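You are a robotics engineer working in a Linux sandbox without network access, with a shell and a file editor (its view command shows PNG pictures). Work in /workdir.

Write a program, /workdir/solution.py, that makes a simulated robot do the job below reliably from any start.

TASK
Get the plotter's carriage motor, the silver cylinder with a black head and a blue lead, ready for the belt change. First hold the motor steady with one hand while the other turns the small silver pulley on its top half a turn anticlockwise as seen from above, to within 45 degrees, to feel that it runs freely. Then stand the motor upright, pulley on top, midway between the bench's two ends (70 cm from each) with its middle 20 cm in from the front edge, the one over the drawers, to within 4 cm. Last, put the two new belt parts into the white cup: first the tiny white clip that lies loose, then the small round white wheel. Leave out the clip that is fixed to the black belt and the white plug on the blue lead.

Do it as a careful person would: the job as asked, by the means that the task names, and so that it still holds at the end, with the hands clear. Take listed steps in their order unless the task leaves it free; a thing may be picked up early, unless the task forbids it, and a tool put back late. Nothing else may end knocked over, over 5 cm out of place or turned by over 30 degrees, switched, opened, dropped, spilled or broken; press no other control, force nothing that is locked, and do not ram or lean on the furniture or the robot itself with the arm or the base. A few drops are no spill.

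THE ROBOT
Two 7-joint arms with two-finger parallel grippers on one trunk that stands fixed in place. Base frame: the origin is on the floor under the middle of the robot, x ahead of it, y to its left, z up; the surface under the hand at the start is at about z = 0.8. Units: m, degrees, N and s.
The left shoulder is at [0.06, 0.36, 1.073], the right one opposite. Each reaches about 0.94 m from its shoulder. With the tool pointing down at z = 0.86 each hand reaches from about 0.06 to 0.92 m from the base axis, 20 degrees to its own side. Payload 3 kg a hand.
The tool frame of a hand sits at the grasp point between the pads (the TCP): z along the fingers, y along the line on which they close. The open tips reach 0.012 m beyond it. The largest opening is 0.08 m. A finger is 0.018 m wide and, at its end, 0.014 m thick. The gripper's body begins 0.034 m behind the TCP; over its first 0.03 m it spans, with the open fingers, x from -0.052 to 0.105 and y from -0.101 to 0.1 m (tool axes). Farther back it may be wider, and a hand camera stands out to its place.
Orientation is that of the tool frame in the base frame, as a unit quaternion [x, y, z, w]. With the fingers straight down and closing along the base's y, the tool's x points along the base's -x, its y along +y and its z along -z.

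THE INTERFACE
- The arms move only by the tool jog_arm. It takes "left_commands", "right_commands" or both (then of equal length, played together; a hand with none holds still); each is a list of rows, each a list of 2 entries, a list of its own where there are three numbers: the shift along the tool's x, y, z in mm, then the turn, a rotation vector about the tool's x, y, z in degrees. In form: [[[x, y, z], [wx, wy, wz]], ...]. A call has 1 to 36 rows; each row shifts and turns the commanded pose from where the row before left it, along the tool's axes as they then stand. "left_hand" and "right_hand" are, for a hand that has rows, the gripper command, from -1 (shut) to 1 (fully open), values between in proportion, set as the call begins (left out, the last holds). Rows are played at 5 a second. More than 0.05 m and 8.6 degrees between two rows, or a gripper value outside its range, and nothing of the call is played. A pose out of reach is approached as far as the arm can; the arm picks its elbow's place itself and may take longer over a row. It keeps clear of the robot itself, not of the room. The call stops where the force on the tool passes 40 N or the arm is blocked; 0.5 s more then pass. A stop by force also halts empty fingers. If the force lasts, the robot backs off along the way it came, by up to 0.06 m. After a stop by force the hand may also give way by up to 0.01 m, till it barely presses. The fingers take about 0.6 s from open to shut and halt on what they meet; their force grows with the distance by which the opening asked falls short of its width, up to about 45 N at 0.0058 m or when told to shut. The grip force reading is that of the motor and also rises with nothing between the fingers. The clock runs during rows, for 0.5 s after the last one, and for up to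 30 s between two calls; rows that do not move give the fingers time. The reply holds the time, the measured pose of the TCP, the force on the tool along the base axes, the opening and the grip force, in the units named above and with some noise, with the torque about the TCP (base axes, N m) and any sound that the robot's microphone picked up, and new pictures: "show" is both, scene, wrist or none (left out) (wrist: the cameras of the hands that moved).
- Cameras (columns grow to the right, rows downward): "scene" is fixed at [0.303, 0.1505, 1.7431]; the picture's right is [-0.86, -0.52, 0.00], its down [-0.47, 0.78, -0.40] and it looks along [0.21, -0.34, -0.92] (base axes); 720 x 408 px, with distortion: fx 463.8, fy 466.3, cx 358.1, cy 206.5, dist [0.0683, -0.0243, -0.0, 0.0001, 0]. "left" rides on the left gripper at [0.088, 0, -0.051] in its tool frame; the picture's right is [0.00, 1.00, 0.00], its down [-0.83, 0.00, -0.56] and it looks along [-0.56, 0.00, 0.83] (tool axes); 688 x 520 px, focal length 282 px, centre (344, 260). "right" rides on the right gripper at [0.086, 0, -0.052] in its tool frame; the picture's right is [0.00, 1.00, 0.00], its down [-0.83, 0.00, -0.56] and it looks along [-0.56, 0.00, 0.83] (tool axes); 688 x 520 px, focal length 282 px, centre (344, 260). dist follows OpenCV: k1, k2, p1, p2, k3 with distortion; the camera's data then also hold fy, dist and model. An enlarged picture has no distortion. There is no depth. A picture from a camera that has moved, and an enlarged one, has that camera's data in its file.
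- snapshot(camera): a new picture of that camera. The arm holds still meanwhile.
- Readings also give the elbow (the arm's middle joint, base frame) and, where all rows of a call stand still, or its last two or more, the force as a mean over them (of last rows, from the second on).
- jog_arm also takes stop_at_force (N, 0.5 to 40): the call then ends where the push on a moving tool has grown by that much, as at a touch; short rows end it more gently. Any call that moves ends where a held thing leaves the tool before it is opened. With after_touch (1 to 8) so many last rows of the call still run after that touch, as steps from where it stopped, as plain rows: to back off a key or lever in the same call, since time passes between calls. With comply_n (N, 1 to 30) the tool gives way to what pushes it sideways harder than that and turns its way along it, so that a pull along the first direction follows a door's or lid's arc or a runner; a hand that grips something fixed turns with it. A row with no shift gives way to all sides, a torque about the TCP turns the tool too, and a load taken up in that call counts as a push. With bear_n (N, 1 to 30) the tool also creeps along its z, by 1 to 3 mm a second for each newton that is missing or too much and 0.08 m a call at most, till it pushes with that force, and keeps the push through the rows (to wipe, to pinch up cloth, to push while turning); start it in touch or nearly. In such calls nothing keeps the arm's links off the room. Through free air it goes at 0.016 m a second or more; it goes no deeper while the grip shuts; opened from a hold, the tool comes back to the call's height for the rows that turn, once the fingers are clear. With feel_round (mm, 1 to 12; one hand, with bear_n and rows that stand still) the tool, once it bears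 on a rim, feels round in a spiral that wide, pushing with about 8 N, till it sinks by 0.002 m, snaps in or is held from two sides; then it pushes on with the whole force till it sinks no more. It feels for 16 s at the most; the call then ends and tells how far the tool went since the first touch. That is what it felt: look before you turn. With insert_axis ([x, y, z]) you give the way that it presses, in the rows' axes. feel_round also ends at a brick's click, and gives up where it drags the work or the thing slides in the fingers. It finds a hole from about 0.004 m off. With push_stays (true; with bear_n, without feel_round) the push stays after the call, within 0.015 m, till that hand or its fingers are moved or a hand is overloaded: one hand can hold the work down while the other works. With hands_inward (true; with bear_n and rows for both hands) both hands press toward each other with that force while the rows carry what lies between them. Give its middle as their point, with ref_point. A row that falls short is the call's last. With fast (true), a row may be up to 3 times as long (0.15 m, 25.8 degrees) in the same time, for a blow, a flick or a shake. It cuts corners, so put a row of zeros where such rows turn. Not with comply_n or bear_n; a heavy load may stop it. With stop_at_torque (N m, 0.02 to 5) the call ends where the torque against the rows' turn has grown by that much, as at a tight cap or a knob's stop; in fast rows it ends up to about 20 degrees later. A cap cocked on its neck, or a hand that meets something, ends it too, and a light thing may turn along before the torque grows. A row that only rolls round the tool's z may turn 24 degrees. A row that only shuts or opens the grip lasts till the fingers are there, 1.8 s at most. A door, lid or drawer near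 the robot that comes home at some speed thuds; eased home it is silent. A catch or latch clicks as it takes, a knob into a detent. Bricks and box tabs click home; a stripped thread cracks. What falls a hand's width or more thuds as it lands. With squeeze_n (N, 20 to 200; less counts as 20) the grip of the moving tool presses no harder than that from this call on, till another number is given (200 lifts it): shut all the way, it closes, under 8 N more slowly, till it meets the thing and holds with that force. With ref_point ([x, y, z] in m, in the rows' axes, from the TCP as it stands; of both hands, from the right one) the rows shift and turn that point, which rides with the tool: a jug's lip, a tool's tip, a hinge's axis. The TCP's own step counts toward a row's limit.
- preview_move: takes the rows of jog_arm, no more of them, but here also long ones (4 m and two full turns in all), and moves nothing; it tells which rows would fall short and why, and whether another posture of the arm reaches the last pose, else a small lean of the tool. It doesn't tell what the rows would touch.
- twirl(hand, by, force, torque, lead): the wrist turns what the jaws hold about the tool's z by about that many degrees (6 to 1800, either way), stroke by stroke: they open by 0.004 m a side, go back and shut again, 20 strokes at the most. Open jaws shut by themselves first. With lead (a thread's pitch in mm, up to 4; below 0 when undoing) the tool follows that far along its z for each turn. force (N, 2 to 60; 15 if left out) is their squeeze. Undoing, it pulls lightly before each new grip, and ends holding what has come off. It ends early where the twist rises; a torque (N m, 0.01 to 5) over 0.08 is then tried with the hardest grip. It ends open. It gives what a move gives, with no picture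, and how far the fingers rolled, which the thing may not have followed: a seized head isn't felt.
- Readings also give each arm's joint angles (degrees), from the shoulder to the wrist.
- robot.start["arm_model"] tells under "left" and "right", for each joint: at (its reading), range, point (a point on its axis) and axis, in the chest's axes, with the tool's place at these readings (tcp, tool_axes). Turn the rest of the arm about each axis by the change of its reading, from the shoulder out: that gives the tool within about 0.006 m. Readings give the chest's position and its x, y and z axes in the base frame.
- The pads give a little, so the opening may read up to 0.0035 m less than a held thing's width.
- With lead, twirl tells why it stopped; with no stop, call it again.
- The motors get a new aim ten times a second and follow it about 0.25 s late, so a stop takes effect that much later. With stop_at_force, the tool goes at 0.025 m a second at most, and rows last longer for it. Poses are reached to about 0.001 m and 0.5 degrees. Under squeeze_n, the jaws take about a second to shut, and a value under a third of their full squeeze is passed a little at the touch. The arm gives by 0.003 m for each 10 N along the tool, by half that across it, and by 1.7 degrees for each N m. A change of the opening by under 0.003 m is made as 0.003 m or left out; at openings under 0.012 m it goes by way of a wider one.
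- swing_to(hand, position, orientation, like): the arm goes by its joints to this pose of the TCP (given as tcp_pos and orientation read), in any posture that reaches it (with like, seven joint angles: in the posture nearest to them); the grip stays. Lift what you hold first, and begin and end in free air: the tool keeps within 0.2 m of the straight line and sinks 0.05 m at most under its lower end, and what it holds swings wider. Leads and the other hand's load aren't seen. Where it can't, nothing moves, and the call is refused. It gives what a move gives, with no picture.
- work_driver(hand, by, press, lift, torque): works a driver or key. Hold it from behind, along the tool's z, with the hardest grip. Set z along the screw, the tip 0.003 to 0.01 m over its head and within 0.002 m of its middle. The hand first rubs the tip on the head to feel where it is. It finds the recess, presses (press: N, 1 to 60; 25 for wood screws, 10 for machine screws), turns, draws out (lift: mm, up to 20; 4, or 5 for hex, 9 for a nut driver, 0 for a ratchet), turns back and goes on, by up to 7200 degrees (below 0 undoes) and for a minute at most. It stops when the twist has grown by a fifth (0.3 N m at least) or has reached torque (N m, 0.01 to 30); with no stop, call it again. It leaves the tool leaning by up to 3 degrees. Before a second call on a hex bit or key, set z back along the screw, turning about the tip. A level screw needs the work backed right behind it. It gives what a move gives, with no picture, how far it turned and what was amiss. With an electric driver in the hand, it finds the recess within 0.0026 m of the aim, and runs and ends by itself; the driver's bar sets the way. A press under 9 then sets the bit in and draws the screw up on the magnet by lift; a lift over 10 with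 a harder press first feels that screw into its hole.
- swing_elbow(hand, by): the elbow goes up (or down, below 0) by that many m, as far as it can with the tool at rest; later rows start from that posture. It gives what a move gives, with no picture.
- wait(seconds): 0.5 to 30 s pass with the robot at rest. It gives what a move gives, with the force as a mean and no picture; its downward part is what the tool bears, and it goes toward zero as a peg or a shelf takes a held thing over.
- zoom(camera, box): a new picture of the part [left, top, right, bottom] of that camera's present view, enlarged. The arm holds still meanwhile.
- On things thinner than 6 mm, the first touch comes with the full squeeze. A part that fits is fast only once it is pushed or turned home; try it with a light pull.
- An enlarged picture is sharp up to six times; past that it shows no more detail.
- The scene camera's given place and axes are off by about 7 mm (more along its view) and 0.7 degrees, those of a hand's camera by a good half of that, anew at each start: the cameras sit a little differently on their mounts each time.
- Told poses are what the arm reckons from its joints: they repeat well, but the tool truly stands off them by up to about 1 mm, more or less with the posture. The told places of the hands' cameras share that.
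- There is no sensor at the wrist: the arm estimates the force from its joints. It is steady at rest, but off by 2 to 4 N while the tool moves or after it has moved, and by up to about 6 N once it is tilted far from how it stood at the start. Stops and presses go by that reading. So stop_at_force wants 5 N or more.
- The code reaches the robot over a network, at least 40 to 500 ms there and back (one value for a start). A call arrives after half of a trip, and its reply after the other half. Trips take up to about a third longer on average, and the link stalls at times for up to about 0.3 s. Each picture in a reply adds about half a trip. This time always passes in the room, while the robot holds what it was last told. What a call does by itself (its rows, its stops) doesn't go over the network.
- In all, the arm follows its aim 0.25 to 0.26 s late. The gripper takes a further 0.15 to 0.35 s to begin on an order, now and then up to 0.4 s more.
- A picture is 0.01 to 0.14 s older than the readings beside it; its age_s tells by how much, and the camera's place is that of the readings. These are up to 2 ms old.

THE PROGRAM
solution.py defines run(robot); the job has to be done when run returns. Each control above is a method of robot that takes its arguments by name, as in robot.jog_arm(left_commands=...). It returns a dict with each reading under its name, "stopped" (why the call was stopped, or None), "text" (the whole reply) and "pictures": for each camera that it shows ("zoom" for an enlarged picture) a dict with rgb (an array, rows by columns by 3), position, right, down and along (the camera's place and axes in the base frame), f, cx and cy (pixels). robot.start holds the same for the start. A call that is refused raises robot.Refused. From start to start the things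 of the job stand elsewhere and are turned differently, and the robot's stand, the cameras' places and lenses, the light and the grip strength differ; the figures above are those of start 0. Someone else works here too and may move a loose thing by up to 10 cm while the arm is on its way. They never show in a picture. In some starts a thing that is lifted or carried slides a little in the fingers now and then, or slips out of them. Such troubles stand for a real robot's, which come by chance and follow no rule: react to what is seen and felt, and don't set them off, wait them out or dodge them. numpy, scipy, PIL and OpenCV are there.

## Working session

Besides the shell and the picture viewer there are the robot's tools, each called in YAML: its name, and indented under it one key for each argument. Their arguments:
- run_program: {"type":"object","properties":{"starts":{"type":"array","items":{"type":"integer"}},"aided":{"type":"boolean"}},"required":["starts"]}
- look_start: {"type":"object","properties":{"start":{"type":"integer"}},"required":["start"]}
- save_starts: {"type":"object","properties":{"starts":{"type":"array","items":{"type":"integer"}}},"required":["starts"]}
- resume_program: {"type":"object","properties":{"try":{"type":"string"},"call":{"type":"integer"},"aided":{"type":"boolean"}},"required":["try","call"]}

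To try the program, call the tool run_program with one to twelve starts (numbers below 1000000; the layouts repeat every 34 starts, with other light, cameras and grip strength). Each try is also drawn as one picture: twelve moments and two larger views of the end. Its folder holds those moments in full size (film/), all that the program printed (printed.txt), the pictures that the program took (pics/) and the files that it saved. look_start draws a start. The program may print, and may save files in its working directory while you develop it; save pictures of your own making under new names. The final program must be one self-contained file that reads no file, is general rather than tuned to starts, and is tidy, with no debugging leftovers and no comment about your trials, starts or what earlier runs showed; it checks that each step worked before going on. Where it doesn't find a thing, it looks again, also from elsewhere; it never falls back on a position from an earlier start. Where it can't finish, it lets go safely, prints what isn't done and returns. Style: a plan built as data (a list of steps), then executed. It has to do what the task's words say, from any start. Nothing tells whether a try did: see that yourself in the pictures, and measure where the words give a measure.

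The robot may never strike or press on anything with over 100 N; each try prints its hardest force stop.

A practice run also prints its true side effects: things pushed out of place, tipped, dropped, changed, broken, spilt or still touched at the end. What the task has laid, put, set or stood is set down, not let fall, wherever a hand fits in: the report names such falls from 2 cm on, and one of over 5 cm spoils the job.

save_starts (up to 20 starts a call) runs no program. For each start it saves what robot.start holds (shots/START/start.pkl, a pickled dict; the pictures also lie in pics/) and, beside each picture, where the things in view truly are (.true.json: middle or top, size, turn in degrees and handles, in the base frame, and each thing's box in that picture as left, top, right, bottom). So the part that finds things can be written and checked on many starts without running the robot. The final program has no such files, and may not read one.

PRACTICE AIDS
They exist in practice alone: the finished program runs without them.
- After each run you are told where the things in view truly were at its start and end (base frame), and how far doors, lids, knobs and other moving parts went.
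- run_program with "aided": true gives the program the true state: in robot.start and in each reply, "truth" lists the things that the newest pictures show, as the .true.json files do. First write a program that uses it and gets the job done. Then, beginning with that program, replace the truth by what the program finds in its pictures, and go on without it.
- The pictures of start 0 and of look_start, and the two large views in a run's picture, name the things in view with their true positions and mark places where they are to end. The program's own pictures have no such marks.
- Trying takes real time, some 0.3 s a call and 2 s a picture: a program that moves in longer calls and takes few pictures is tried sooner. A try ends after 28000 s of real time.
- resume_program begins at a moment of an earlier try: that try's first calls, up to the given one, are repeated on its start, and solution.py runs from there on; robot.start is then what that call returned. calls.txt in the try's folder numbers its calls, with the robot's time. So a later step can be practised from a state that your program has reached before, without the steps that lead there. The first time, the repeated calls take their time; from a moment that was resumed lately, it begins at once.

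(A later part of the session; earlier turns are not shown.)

View /workdir/runs/025_start2085/film.png

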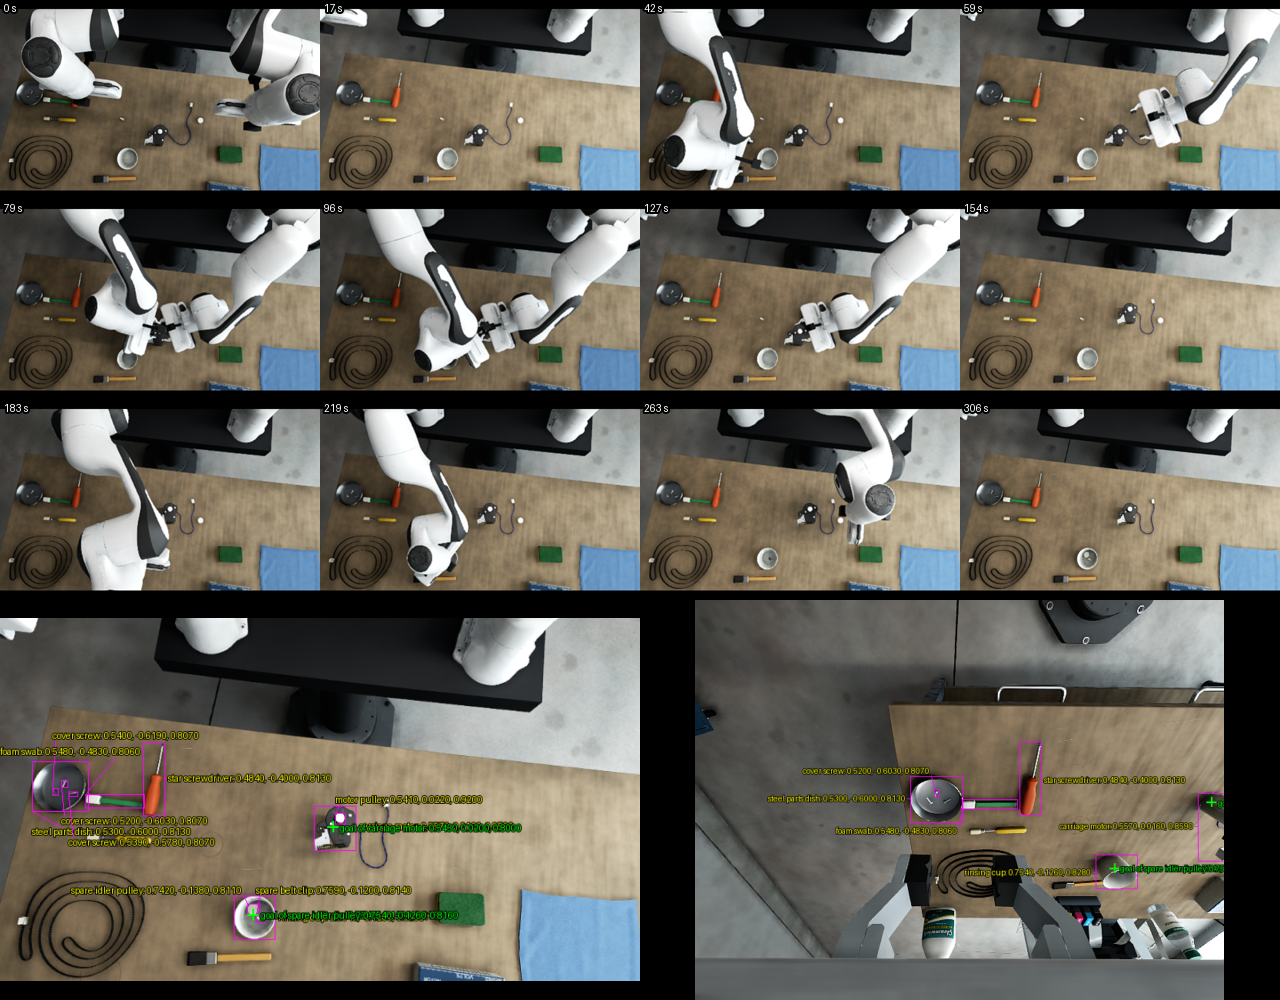

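run_program:
  starts: [2086,2087,2088,2089,2090,2091,2092,2093,2094,2095,2096]

```text
start 2086: the program ran to its end; ended at 318 s after 170 calls; force stops 0; side effects: none; picture: runs/026_start2086/film.png
truly, at the start (base frame, m): carriage motor middle [0.648, -0.016, 0.859], turned -90.0 degrees; motor pulley middle [0.633, -0.006, 0.92], turned to -0.0 degrees (shut 0.0, open 360.0); service bench top [0.67, 0.02, 0.8], turned -90.0 degrees; spare belt clip middle [0.48, -0.346, 0.81], turned 94.0 degrees; rinsing cup middle [0.57, -0.316, 0.828], turned 19.0 degrees; spare idler pulley middle [0.559, 0.278, 0.807], turned -19.0 degrees; left mount screw middle [0.627, 0.016, 0.908], turned -90.0 degrees; sponge middle [0.685, 0.3, 0.816]; rear mount screw middle [0.664, 0.008, 0.908], turned -90.0 degrees; star screwdriver middle [0.484, -0.4, 0.813], turned -90.0 degrees; motor lead middle [0.611, 0.098, 0.803]; motor lead plug middle [0.492, 0.119, 0.806], turned 90.0 degrees; right mount screw middle [0.64, -0.024, 0.908], turned -90.0 degrees; felt oiler middle [0.628, -0.455, 0.807], turned -87.0 degrees; tension spring middle [0.686, -0.029, 0.912], turned -90.0 degrees; foam swab middle [0.548, -0.483, 0.806], turned -90.0 degrees
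truly, at the end (base frame, m): carriage motor middle [0.551, 0.022, 0.859], turned -90.0 degrees; motor pulley middle [0.537, 0.032, 0.92], turned to 175.2 degrees (shut 0.0, open 360.0); service bench top [0.67, 0.02, 0.8], turned -90.0 degrees; spare belt clip middle [0.572, -0.298, 0.814], turned -10.0 degrees; rinsing cup middle [0.57, -0.316, 0.828], turned 19.0 degrees; spare idler pulley middle [0.573, -0.33, 0.811], turned 40.0 degrees; cover screw middle [0.52, -0.603, 0.807], turned -135.0 degrees; steel parts dish middle [0.53, -0.6, 0.813], turned -90.0 degrees; cover screw middle [0.539, -0.578, 0.807], turned -130.0 degrees; cover screw middle [0.54, -0.619, 0.807], turned 100.0 degrees; foam swab middle [0.548, -0.483, 0.806], turned -90.0 degrees; star screwdriver middle [0.484, -0.4, 0.813], turned -90.0 degrees
truly, parts that move: motor pulley turns from 0 (shut) to 360 (open) degrees: -0 at the start, -0.4 to 175.3 on the way, 175.2 at the end; volts dial turns from 0 (shut) to 240 (open) degrees: 0 at the start, 0 to 0 on the way, 0 at the end; tester power switch turns from -12 (shut) to 12 (open) degrees: -12 at the start, -12 to -12 on the way, -12 at the end; middle bench drawer slides from 0 (shut) to 330 (open) mm: 0 at the start, 0 to 0 on the way, 0 at the end; right bench drawer slides from 0 (shut) to 330 (open) mm: 0 at the start, 0 to 0 on the way, 0 at the end; left bench drawer slides from 0 (shut) to 330 (open) mm: 0 at the start, 0 to 0 on the way, 0 at the end
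The job is done.

start 2087: the program ran to its end; ended at 268 s after 165 calls; force stops 0; side effects: none; picture: runs/026_start2087/film.png
truly, at the start (base frame, m): carriage motor middle [0.591, 0.005, 0.859], turned -88.0 degrees; motor pulley middle [0.576, 0.014, 0.92], turned to -0.0 degrees (shut 0.0, open 360.0); service bench top [0.62, -0.03, 0.8], turned -90.0 degrees; spare belt clip middle [0.579, -0.35, 0.81], turned -34.0 degrees; rinsing cup middle [0.573, -0.256, 0.828], turned -115.0 degrees; spare idler pulley middle [0.488, 0.084, 0.807], turned -47.0 degrees; rear mount screw middle [0.607, 0.029, 0.908], turned -88.0 degrees; left mount screw middle [0.569, 0.036, 0.908], turned -88.0 degrees; tension spring middle [0.63, -0.007, 0.912], turned -88.0 degrees; right mount screw middle [0.584, -0.004, 0.908], turned -88.0 degrees; star screwdriver middle [0.434, -0.45, 0.813], turned -90.0 degrees; sponge middle [0.635, 0.25, 0.816]; volts dial middle [0.794, 0.255, 0.861], turned to 0.0 degrees (shut 0.0, open 240.0); felt oiler middle [0.578, -0.505, 0.807], turned -87.0 degrees; motor lead middle [0.551, 0.117, 0.803]; tester power switch middle [0.789, 0.311, 0.855], turned to -12.0 degrees (shut -12.0, open 12.0)
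truly, at the end (base frame, m): carriage motor middle [0.501, -0.038, 0.859], turned -88.0 degrees; motor pulley middle [0.486, -0.028, 0.92], turned to 175.3 degrees (shut 0.0, open 360.0); service bench top [0.62, -0.03, 0.8], turned -90.0 degrees; spare belt clip middle [0.563, -0.242, 0.814], turned -13.0 degrees; rinsing cup middle [0.572, -0.256, 0.828], turned -115.0 degrees; spare idler pulley middle [0.585, -0.257, 0.811], turned -141.0 degrees; star screwdriver middle [0.434, -0.45, 0.813], turned -90.0 degrees; foam swab middle [0.497, -0.533, 0.806], turned -90.0 degrees; cover screw middle [0.47, -0.653, 0.807], turned -135.0 degrees; cover screw middle [0.489, -0.628, 0.807], turned -130.0 degrees; steel parts dish middle [0.48, -0.65, 0.813], turned -90.0 degrees; cover screw middle [0.49, -0.669, 0.807], turned 100.0 degrees; felt oiler middle [0.578, -0.505, 0.807], turned -87.0 degrees
truly, parts that move: motor pulley turns from 0 (shut) to 360 (open) degrees: -0 at the start, -2 to 175.3 on the way, 175.3 at the end; volts dial turns from 0 (shut) to 240 (open) degrees: 0 at the start, 0 to 0 on the way, 0 at the end; tester power switch turns from -12 (shut) to 12 (open) degrees: -12 at the start, -12 to -12 on the way, -12 at the end; middle bench drawer slides from 0 (shut) to 330 (open) mm: 0 at the start, 0 to 0 on the way, 0 at the end; right bench drawer slides from 0 (shut) to 330 (open) mm: 0 at the start, 0 to 0 on the way, 0 at the end
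The job is done.

start 2088: the program ran to its end; ended at 362 s after 213 calls; force stops 0; side effects: none; picture: runs/026_start2088/film.png
truly, at the start (base frame, m): carriage motor middle [0.652, 0.002, 0.859], turned -97.0 degrees; motor pulley middle [0.639, 0.014, 0.92], turned to -0.0 degrees (shut 0.0, open 360.0); service bench top [0.67, 0.02, 0.8], turned -90.0 degrees; spare belt clip middle [0.574, -0.084, 0.81], turned -172.0 degrees; rinsing cup middle [0.738, -0.18, 0.828], turned 123.0 degrees; spare idler pulley middle [0.536, 0.269, 0.807], turned 132.0 degrees; right mount screw middle [0.643, -0.005, 0.908], turned -97.0 degrees; left mount screw middle [0.636, 0.037, 0.908], turned -97.0 degrees; tension spring middle [0.688, -0.016, 0.912], turned -97.0 degrees; motor lead plug middle [0.515, 0.157, 0.806], turned 82.0 degrees; rear mount screw middle [0.671, 0.024, 0.908], turned -97.0 degrees; star screwdriver middle [0.484, -0.4, 0.813], turned -90.0 degrees; motor lead middle [0.63, 0.12, 0.803]; sponge middle [0.685, 0.3, 0.816]; felt oiler middle [0.628, -0.455, 0.807], turned -87.0 degrees; foam swab middle [0.548, -0.483, 0.806], turned -90.0 degrees
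truly, at the end (base frame, m): carriage motor middle [0.556, 0.013, 0.859], turned -85.0 degrees; motor pulley middle [0.541, 0.022, 0.92], turned to 182.5 degrees (shut 0.0, open 360.0); service bench top [0.67, 0.02, 0.8], turned -90.0 degrees; spare belt clip middle [0.737, -0.176, 0.814], turned -179.0 degrees; rinsing cup middle [0.738, -0.18, 0.828], turned 123.0 degrees; spare idler pulley middle [0.752, -0.177, 0.811], turned 93.0 degrees; cover screw middle [0.52, -0.603, 0.807], turned -135.0 degrees; steel parts dish middle [0.53, -0.6, 0.813], turned -90.0 degrees; cover screw middle [0.54, -0.619, 0.807], turned 100.0 degrees; foam swab middle [0.548, -0.483, 0.806], turned -90.0 degrees; star screwdriver middle [0.484, -0.4, 0.813], turned -90.0 degrees
truly, parts that move: motor pulley turns from 0 (shut) to 360 (open) degrees: -0 at the start, -5.3 to 182.5 on the way, 182.5 at the end; volts dial turns from 0 (shut) to 240 (open) degrees: 0 at the start, 0 to 0 on the way, 0 at the end; tester power switch turns from -12 (shut) to 12 (open) degrees: -12 at the start, -12 to -12 on the way, -12 at the end; middle bench drawer slides from 0 (shut) to 330 (open) mm: 0 at the start, 0 to 0 on the way, 0 at the end; right bench drawer slides from 0 (shut) to 330 (open) mm: 0 at the start, 0 to 0 on the way, 0 at the end; left bench drawer slides from 0 (shut) to 330 (open) mm: 0 at the start, 0 to 0 on the way, 0 at the end
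put the wheel into the cup: stopped in row 5 (right hand): the held thing left the tool; the commanded pose is now the measured one
The job is done.

start 2089: the program ran to its end; ended at 329 s after 169 calls; force stops 0; side effects: none; picture: runs/026_start2089/film.png
truly, at the start (base frame, m): carriage motor middle [0.597, -0.066, 0.859], turned -90.0 degrees; motor pulley middle [0.583, -0.056, 0.92], turned to -0.0 degrees (shut 0.0, open 360.0); service bench top [0.62, -0.03, 0.8], turned -90.0 degrees; spare belt clip middle [0.662, -0.14, 0.81], turned 164.0 degrees; rinsing cup middle [0.435, -0.209, 0.828], turned -96.0 degrees; spare idler pulley middle [0.497, 0.215, 0.807], turned 123.0 degrees; right mount screw middle [0.59, -0.074, 0.908], turned -90.0 degrees; tension spring middle [0.636, -0.08, 0.912], turned -90.0 degrees; left mount screw middle [0.577, -0.034, 0.908], turned -90.0 degrees; rear mount screw middle [0.614, -0.042, 0.908], turned -90.0 degrees; star screwdriver middle [0.434, -0.45, 0.813], turned -90.0 degrees; motor lead plug middle [0.442, 0.069, 0.806], turned 90.0 degrees; motor lead middle [0.561, 0.048, 0.803]; felt oiler middle [0.578, -0.505, 0.807], turned -87.0 degrees; sponge middle [0.635, 0.25, 0.816]; dusting brush middle [0.795, -0.222, 0.804], turned -82.0 degrees
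truly, at the end (base frame, m): carriage motor middle [0.499, -0.036, 0.859], turned -90.0 degrees; motor pulley middle [0.485, -0.025, 0.92], turned to 174.7 degrees (shut 0.0, open 360.0); service bench top [0.62, -0.03, 0.8], turned -90.0 degrees; spare belt clip middle [0.433, -0.193, 0.814], turned 169.0 degrees; rinsing cup middle [0.432, -0.207, 0.828], turned -94.0 degrees; spare idler pulley middle [0.432, -0.214, 0.811], turned 72.0 degrees; star screwdriver middle [0.434, -0.45, 0.813], turned -90.0 degrees; foam swab middle [0.497, -0.533, 0.806], turned -90.0 degrees; cover screw middle [0.47, -0.653, 0.807], turned -135.0 degrees; cover screw middle [0.489, -0.628, 0.807], turned -130.0 degrees; steel parts dish middle [0.48, -0.65, 0.813], turned -90.0 degrees; cover screw middle [0.49, -0.669, 0.807], turned 100.0 degrees; felt oiler middle [0.578, -0.505, 0.807], turned -87.0 degrees
truly, parts that move: motor pulley turns from 0 (shut) to 360 (open) degrees: -0 at the start, -0.9 to 174.7 on the way, 174.7 at the end; volts dial turns from 0 (shut) to 240 (open) degrees: 0 at the start, 0 to 0 on the way, 0 at the end; tester power switch turns from -12 (shut) to 12 (open) degrees: -12 at the start, -12 to -12 on the way, -12 at the end; middle bench drawer slides from 0 (shut) to 330 (open) mm: 0 at the start, 0 to 0 on the way, 0 at the end
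The job is done.

start 2090: the program ran to its end; ended at 335 s after 197 calls; force stops 0; side effects: none; picture: runs/026_start2090/film.png
truly, at the start (base frame, m): carriage motor middle [0.599, -0.037, 0.859], turned -156.0 degrees; motor pulley middle [0.602, -0.02, 0.92], turned to -0.0 degrees (shut 0.0, open 360.0); service bench top [0.62, 0.02, 0.8], turned -90.0 degrees; spare belt clip middle [0.484, -0.292, 0.81], turned -2.0 degrees; rinsing cup middle [0.418, -0.208, 0.828], turned -148.0 degrees; spare idler pulley middle [0.517, 0.288, 0.807], turned -119.0 degrees; tension spring middle [0.603, -0.078, 0.912], turned -156.0 degrees; right mount screw middle [0.589, -0.034, 0.908], turned -156.0 degrees; rear mount screw middle [0.628, -0.042, 0.908], turned -156.0 degrees; left mount screw middle [0.62, -0.005, 0.908], turned -156.0 degrees; sponge middle [0.635, 0.3, 0.816]; star screwdriver middle [0.434, -0.4, 0.813], turned -90.0 degrees; volts dial middle [0.794, 0.305, 0.861], turned to 0.0 degrees (shut 0.0, open 240.0); motor lead plug middle [0.658, 0.16, 0.806], turned 24.0 degrees; tester power switch middle [0.789, 0.361, 0.855], turned to -12.0 degrees (shut -12.0, open 12.0); motor tester middle [0.815, 0.3, 0.829], turned -90.0 degrees
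truly, at the end (base frame, m): carriage motor middle [0.49, 0.009, 0.859], turned -156.0 degrees; motor pulley middle [0.493, 0.026, 0.92], turned to 175.2 degrees (shut 0.0, open 360.0); service bench top [0.62, 0.02, 0.8], turned -90.0 degrees; spare belt clip middle [0.422, -0.227, 0.814], turned 10.0 degrees; rinsing cup middle [0.42, -0.212, 0.828], turned -150.0 degrees; spare idler pulley middle [0.426, -0.201, 0.811], turned -174.0 degrees; cover screw middle [0.47, -0.603, 0.807], turned -135.0 degrees; steel parts dish middle [0.48, -0.6, 0.813], turned -90.0 degrees; cover screw middle [0.489, -0.578, 0.807], turned -130.0 degrees; cover screw middle [0.49, -0.619, 0.807], turned 100.0 degrees; foam swab middle [0.497, -0.483, 0.806], turned -90.0 degrees; star screwdriver middle [0.434, -0.4, 0.813], turned -90.0 degrees; felt oiler middle [0.578, -0.455, 0.807], turned -87.0 degrees
truly, parts that move: motor pulley turns from 0 (shut) to 360 (open) degrees: -0 at the start, -0.1 to 175.2 on the way, 175.2 at the end; volts dial turns from 0 (shut) to 240 (open) degrees: 0 at the start, 0 to 0 on the way, 0 at the end; tester power switch turns from -12 (shut) to 12 (open) degrees: -12 at the start, -12 to -12 on the way, -12 at the end; middle bench drawer slides from 0 (shut) to 330 (open) mm: 0 at the start, 0 to 0 on the way, 0 at the end; right bench drawer slides from 0 (shut) to 330 (open) mm: 0 at the start, 0 to 0 on the way, 0 at the end
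put the wheel into the cup: the wheel is no longer where it was
The job is done.

start 2091: the program ran to its end; ended at 420 s after 228 calls; force stops 0; side effects: none; picture: runs/026_start2091/film.png
truly, at the start (base frame, m): carriage motor middle [0.632, -0.031, 0.859], turned -120.0 degrees; motor pulley middle [0.624, -0.015, 0.92], turned to -0.0 degrees (shut 0.0, open 360.0); service bench top [0.67, -0.03, 0.8], turned -90.0 degrees; spare belt clip middle [0.492, -0.27, 0.81], turned 38.0 degrees; rinsing cup middle [0.67, -0.352, 0.828], turned -18.0 degrees; spare idler pulley middle [0.544, 0.269, 0.807], turned -168.0 degrees; left mount screw middle [0.63, 0.007, 0.908], turned -120.0 degrees; rear mount screw middle [0.658, -0.019, 0.908], turned -120.0 degrees; right mount screw middle [0.621, -0.034, 0.908], turned -120.0 degrees; tension spring middle [0.658, -0.063, 0.912], turned -120.0 degrees; motor lead plug middle [0.566, 0.164, 0.806], turned 59.0 degrees; motor lead middle [0.658, 0.085, 0.803]; sponge middle [0.685, 0.25, 0.816]; volts dial middle [0.844, 0.255, 0.861], turned to 0.0 degrees (shut 0.0, open 240.0); tester power switch middle [0.839, 0.311, 0.855], turned to -12.0 degrees (shut -12.0, open 12.0); motor tester middle [0.865, 0.25, 0.829], turned -90.0 degrees
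truly, at the end (base frame, m): carriage motor middle [0.545, -0.04, 0.859], turned -120.0 degrees; motor pulley middle [0.538, -0.024, 0.92], turned to 186.8 degrees (shut 0.0, open 360.0); service bench top [0.67, -0.03, 0.8], turned -90.0 degrees; spare belt clip middle [0.66, -0.335, 0.814], turned 34.0 degrees; rinsing cup middle [0.666, -0.348, 0.828], turned -16.0 degrees; spare idler pulley middle [0.677, -0.352, 0.811], turned 127.0 degrees; star screwdriver middle [0.484, -0.45, 0.813], turned -90.0 degrees; cover screw middle [0.52, -0.653, 0.807], turned -135.0 degrees; foam swab middle [0.547, -0.533, 0.806], turned -90.0 degrees; steel parts dish middle [0.53, -0.65, 0.813], turned -90.0 degrees; cover screw middle [0.539, -0.628, 0.807], turned -130.0 degrees; cover screw middle [0.54, -0.669, 0.807], turned 100.0 degrees; felt oiler middle [0.628, -0.505, 0.807], turned -87.0 degrees
truly, parts that move: motor pulley turns from 0 (shut) to 360 (open) degrees: -0 at the start, -5.8 to 186.8 on the way, 186.8 at the end; volts dial turns from 0 (shut) to 240 (open) degrees: 0 at the start, 0 to 0 on the way, 0 at the end; tester power switch turns from -12 (shut) to 12 (open) degrees: -12 at the start, -12 to -12 on the way, -12 at the end; middle bench drawer slides from 0 (shut) to 330 (open) mm: 0 at the start, 0 to 0 on the way, 0 at the end
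put the wheel into the cup: the fingers did not close on the wheel
The job is done.

start 2092: the program ran to its end; ended at 296 s after 170 calls; force stops 0; side effects: none; picture: runs/026_start2092/film.png
truly, at the start (base frame, m): carriage motor middle [0.598, -0.016, 0.859], turned -90.0 degrees; motor pulley middle [0.583, -0.006, 0.92], turned to -0.0 degrees (shut 0.0, open 360.0); service bench top [0.62, 0.02, 0.8], turned -90.0 degrees; spare belt clip middle [0.706, -0.037, 0.81], turned -69.0 degrees; rinsing cup middle [0.452, -0.257, 0.828], turned 26.0 degrees; spare idler pulley middle [0.503, 0.294, 0.807], turned -29.0 degrees; right mount screw middle [0.59, -0.024, 0.908], turned -90.0 degrees; tension spring middle [0.636, -0.029, 0.912], turned -90.0 degrees; left mount screw middle [0.577, 0.016, 0.908], turned -90.0 degrees; sponge middle [0.635, 0.3, 0.816]; rear mount screw middle [0.614, 0.008, 0.908], turned -90.0 degrees; volts dial middle [0.794, 0.305, 0.861], turned to 0.0 degrees (shut 0.0, open 240.0); motor lead middle [0.561, 0.098, 0.803]; motor lead plug middle [0.442, 0.119, 0.806], turned 90.0 degrees; tester power switch middle [0.789, 0.361, 0.855], turned to -12.0 degrees (shut -12.0, open 12.0); motor tester middle [0.815, 0.3, 0.829], turned -90.0 degrees
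truly, at the end (base frame, m): carriage motor middle [0.5, 0.008, 0.859], turned -91.0 degrees; motor pulley middle [0.485, 0.018, 0.92], turned to 181.0 degrees (shut 0.0, open 360.0); service bench top [0.62, 0.02, 0.8], turned -90.0 degrees; spare belt clip middle [0.437, -0.256, 0.812], turned -90.0 degrees; rinsing cup middle [0.452, -0.257, 0.828], turned 26.0 degrees; spare idler pulley middle [0.465, -0.252, 0.814], turned -94.0 degrees; cover screw middle [0.47, -0.603, 0.807], turned -135.0 degrees; steel parts dish middle [0.48, -0.6, 0.813], turned -90.0 degrees; cover screw middle [0.489, -0.578, 0.807], turned -130.0 degrees; cover screw middle [0.49, -0.619, 0.807], turned 100.0 degrees; foam swab middle [0.498, -0.483, 0.806], turned -90.0 degrees; star screwdriver middle [0.434, -0.4, 0.813], turned -90.0 degrees; felt oiler middle [0.578, -0.455, 0.807], turned -87.0 degrees
truly, parts that move: motor pulley turns from 0 (shut) to 360 (open) degrees: -0 at the start, -0 to 181 on the way, 181 at the end; volts dial turns from 0 (shut) to 240 (open) degrees: 0 at the start, 0 to 0 on the way, 0 at the end; tester power switch turns from -12 (shut) to 12 (open) degrees: -12 at the start, -12 to -12 on the way, -12 at the end; middle bench drawer slides from 0 (shut) to 330 (open) mm: 0 at the start, 0 to 0 on the way, 0 at the end; right bench drawer slides from 0 (shut) to 330 (open) mm: 0 at the start, 0 to 0 on the way, 0 at the end; left bench drawer slides from 0 (shut) to 330 (open) mm: 0 at the start, 0 to 0 on the way, 0 at the end
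The job is done.

start 2093: the program ran to its end; ended at 281 s after 170 calls; force stops 0; side effects: none; picture: runs/026_start2093/film.png
truly, at the start (base frame, m): carriage motor middle [0.597, -0.066, 0.859], turned -90.0 degrees; motor pulley middle [0.583, -0.056, 0.92], turned to -0.0 degrees (shut 0.0, open 360.0); service bench top [0.62, -0.03, 0.8], turned -90.0 degrees; spare belt clip middle [0.446, -0.14, 0.81], turned 65.0 degrees; rinsing cup middle [0.489, -0.356, 0.828], turned 22.0 degrees; spare idler pulley middle [0.519, 0.154, 0.807], turned 44.0 degrees; left mount screw middle [0.577, -0.034, 0.908], turned -90.0 degrees; rear mount screw middle [0.614, -0.042, 0.908], turned -90.0 degrees; right mount screw middle [0.59, -0.074, 0.908], turned -90.0 degrees; tension spring middle [0.636, -0.08, 0.912], turned -90.0 degrees; motor lead middle [0.561, 0.048, 0.803]; sponge middle [0.635, 0.25, 0.816]; motor lead plug middle [0.442, 0.069, 0.806], turned 90.0 degrees; volts dial middle [0.794, 0.255, 0.861], turned to 0.0 degrees (shut 0.0, open 240.0); star screwdriver middle [0.434, -0.45, 0.813], turned -90.0 degrees; felt oiler middle [0.578, -0.505, 0.807], turned -87.0 degrees
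truly, at the end (base frame, m): carriage motor middle [0.502, -0.03, 0.859], turned -91.0 degrees; motor pulley middle [0.487, -0.019, 0.92], turned to 180.1 degrees (shut 0.0, open 360.0); service bench top [0.62, -0.03, 0.8], turned -90.0 degrees; spare belt clip middle [0.51, -0.343, 0.814], turned 35.0 degrees; rinsing cup middle [0.491, -0.357, 0.828], turned 22.0 degrees; spare idler pulley middle [0.485, -0.367, 0.811], turned -61.0 degrees; star screwdriver middle [0.434, -0.45, 0.813], turned -90.0 degrees; foam swab middle [0.497, -0.533, 0.806], turned -90.0 degrees; cover screw middle [0.47, -0.653, 0.807], turned -135.0 degrees; cover screw middle [0.489, -0.628, 0.807], turned -130.0 degrees; steel parts dish middle [0.48, -0.65, 0.813], turned -90.0 degrees; cover screw middle [0.49, -0.669, 0.807], turned 100.0 degrees; felt oiler middle [0.578, -0.505, 0.807], turned -87.0 degrees
truly, parts that move: motor pulley turns from 0 (shut) to 360 (open) degrees: -0 at the start, -0.1 to 180.1 on the way, 180.1 at the end; volts dial turns from 0 (shut) to 240 (open) degrees: 0 at the start, 0 to 0 on the way, 0 at the end; tester power switch turns from -12 (shut) to 12 (open) degrees: -12 at the start, -12 to -12 on the way, -12 at the end; middle bench drawer slides from 0 (shut) to 330 (open) mm: 0 at the start, 0 to 0 on the way, 0 at the end; right bench drawer slides from 0 (shut) to 330 (open) mm: 0 at the start, 0 to 0 on the way, 0 at the end; left bench drawer slides from 0 (shut) to 330 (open) mm: 0 at the start, 0 to 0 on the way, 0 at the end
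The job is done.

start 2094: the program ran to its end; ended at 281 s after 170 calls; force stops 0; side effects: none; picture: runs/026_start2094/film.png
truly, at the start (base frame, m): carriage motor middle [0.698, -0.035, 0.859], turned -72.0 degrees; motor pulley middle [0.681, -0.03, 0.92], turned to -0.0 degrees (shut 0.0, open 360.0); service bench top [0.72, -0.03, 0.8], turned -90.0 degrees; spare belt clip middle [0.695, -0.386, 0.81], turned -128.0 degrees; rinsing cup middle [0.631, -0.288, 0.828], turned -148.0 degrees; spare idler pulley middle [0.61, 0.243, 0.807], turned -156.0 degrees; rear mount screw middle [0.706, -0.007, 0.908], turned -72.0 degrees; left mount screw middle [0.669, -0.011, 0.908], turned -72.0 degrees; tension spring middle [0.739, -0.036, 0.912], turned -72.0 degrees; right mount screw middle [0.693, -0.045, 0.908], turned -72.0 degrees; sponge middle [0.735, 0.25, 0.816]; motor lead middle [0.628, 0.061, 0.803]; volts dial middle [0.894, 0.255, 0.861], turned to 0.0 degrees (shut 0.0, open 240.0); tester power switch middle [0.889, 0.311, 0.855], turned to -12.0 degrees (shut -12.0, open 12.0); motor lead plug middle [0.508, 0.044, 0.806], turned 108.0 degrees; motor tester middle [0.915, 0.25, 0.829], turned -90.0 degrees
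truly, at the end (base frame, m): carriage motor middle [0.607, -0.036, 0.859], turned -73.0 degrees; motor pulley middle [0.59, -0.031, 0.92], turned to 170.5 degrees (shut 0.0, open 360.0); service bench top [0.72, -0.03, 0.8], turned -90.0 degrees; spare belt clip middle [0.621, -0.285, 0.814], turned -110.0 degrees; rinsing cup middle [0.631, -0.288, 0.828], turned -147.0 degrees; spare idler pulley middle [0.639, -0.293, 0.818], turned 142.0 degrees; star screwdriver middle [0.534, -0.45, 0.813], turned -90.0 degrees; foam swab middle [0.597, -0.533, 0.806], turned -90.0 degrees; steel parts dish middle [0.58, -0.65, 0.813], turned -90.0 degrees
truly, parts that move: motor pulley turns from 0 (shut) to 360 (open) degrees: -0 at the start, -0.7 to 170.5 on the way, 170.5 at the end; volts dial turns from 0 (shut) to 240 (open) degrees: 0 at the start, 0 to 0 on the way, 0 at the end; tester power switch turns from -12 (shut) to 12 (open) degrees: -12 at the start, -12 to -12 on the way, -12 at the end; middle bench drawer slides from 0 (shut) to 330 (open) mm: 0 at the start, 0 to 0 on the way, 0 at the end
The job is done.

start 2095: the program ran to its end; ended at 277 s after 165 calls; force stops 0; side effects: none; picture: runs/026_start2095/film.png
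truly, at the start (base frame, m): carriage motor middle [0.703, -0.063, 0.859], turned -95.0 degrees; motor pulley middle [0.69, -0.052, 0.92], turned to -0.0 degrees (shut 0.0, open 360.0); service bench top [0.72, -0.08, 0.8], turned -90.0 degrees; spare belt clip middle [0.674, -0.464, 0.81], turned 15.0 degrees; rinsing cup middle [0.601, -0.371, 0.828], turned -86.0 degrees; spare idler pulley middle [0.589, 0.024, 0.807], turned -175.0 degrees; star screwdriver middle [0.534, -0.5, 0.813], turned -90.0 degrees
truly, at the end (base frame, m): carriage motor middle [0.606, -0.082, 0.859], turned -94.0 degrees; motor pulley middle [0.592, -0.071, 0.92], turned to 173.2 degrees (shut 0.0, open 360.0); service bench top [0.72, -0.08, 0.8], turned -90.0 degrees; spare belt clip middle [0.602, -0.388, 0.814], turned 10.0 degrees; rinsing cup middle [0.6, -0.371, 0.828], turned -86.0 degrees; spare idler pulley middle [0.599, -0.361, 0.811], turned 145.0 degrees; star screwdriver middle [0.534, -0.5, 0.813], turned -90.0 degrees; foam swab middle [0.597, -0.583, 0.806], turned -90.0 degrees; steel parts dish middle [0.58, -0.7, 0.813], turned -90.0 degrees; cover screw middle [0.59, -0.719, 0.807], turned 100.0 degrees
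truly, parts that move: motor pulley turns from 0 (shut) to 360 (open) degrees: -0 at the start, -0.5 to 173.2 on the way, 173.2 at the end; tester power switch turns from -12 (shut) to 12 (open) degrees: -12 at the start, -12 to -12 on the way, -12 at the end; volts dial turns from 0 (shut) to 240 (open) degrees: 0 at the start, 0 to 0 on the way, 0 at the end; left bench drawer slides from 0 (shut) to 330 (open) mm: 0 at the start, 0 to 0 on the way, 0 at the end; middle bench drawer slides from 0 (shut) to 330 (open) mm: 0 at the start, 0 to 0 on the way, 0 at the end; right bench drawer slides from 0 (shut) to 330 (open) mm: 0 at the start, 0 to 0 on the way, 0 at the end
The job is done.

start 2096: the program ran to its end; ended at 338 s after 193 calls; force stops 0; side effects: none; picture: runs/026_start2096/film.png
truly, at the start (base frame, m): carriage motor middle [0.645, 0.022, 0.859], turned -90.0 degrees; motor pulley middle [0.631, 0.032, 0.92], turned to -0.0 degrees (shut 0.0, open 360.0); service bench top [0.67, 0.02, 0.8], turned -90.0 degrees; spare belt clip middle [0.781, -0.246, 0.81], turned -137.0 degrees; rinsing cup middle [0.542, -0.241, 0.828], turned 89.0 degrees; spare idler pulley middle [0.537, 0.198, 0.807], turned -147.0 degrees; left mount screw middle [0.625, 0.055, 0.908], turned -90.0 degrees; rear mount screw middle [0.662, 0.046, 0.908], turned -90.0 degrees; star screwdriver middle [0.484, -0.4, 0.813], turned -90.0 degrees; right mount screw middle [0.638, 0.014, 0.908], turned -90.0 degrees; tension spring middle [0.684, 0.009, 0.912], turned -90.0 degrees; sponge middle [0.685, 0.3, 0.816]; felt oiler middle [0.628, -0.455, 0.807], turned -87.0 degrees; volts dial middle [0.844, 0.305, 0.861], turned to 0.0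 degrees (shut 0.0, open 240.0); motor lead middle [0.61, 0.136, 0.803]; tester power switch middle [0.839, 0.361, 0.855], turned to -12.0 degrees (shut -12.0, open 12.0)
truly, at the end (base frame, m): carriage motor middle [0.552, 0.02, 0.859], turned -91.0 degrees; motor pulley middle [0.538, 0.03, 0.92], turned to 178.5 degrees (shut 0.0, open 360.0); service bench top [0.67, 0.02, 0.8], turned -90.0 degrees; spare belt clip middle [0.548, -0.252, 0.814], turned -148.0 degrees; rinsing cup middle [0.54, -0.239, 0.828], turned 89.0 degrees; spare idler pulley middle [0.534, -0.229, 0.811], turned -155.0 degrees; cover screw middle [0.52, -0.603, 0.807], turned -135.0 degrees; steel parts dish middle [0.53, -0.6, 0.813], turned -90.0 degrees; cover screw middle [0.539, -0.578, 0.807], turned -130.0 degrees; cover screw middle [0.54, -0.619, 0.807], turned 100.0 degrees; foam swab middle [0.548, -0.483, 0.806], turned -90.0 degrees; star screwdriver middle [0.484, -0.4, 0.813], turned -90.0 degrees
truly, parts that move: motor pulley turns from 0 (shut) to 360 (open) degrees: -0 at the start, -0.4 to 178.6 on the way, 178.5 at the end; volts dial turns from 0 (shut) to 240 (open) degrees: 0 at the start, 0 to 0 on the way, 0 at the end; tester power switch turns from -12 (shut) to 12 (open) degrees: -12 at the start, -12 to -12 on the way, -12 at the end; middle bench drawer slides from 0 (shut) to 330 (open) mm: 0 at the start, 0 to 0 on the way, 0 at the end; right bench drawer slides from 0 (shut) to 330 (open) mm: 0 at the start, 0 to 0 on the way, 0 at the end; left bench drawer slides from 0 (shut) to 330 (open) mm: 0 at the start, 0 to 0 on the way, 0 at the end
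put the wheel into the cup: stopped in row 15 (right hand): the held thing left the tool; the commanded pose is now the measured one
The job is done.
```

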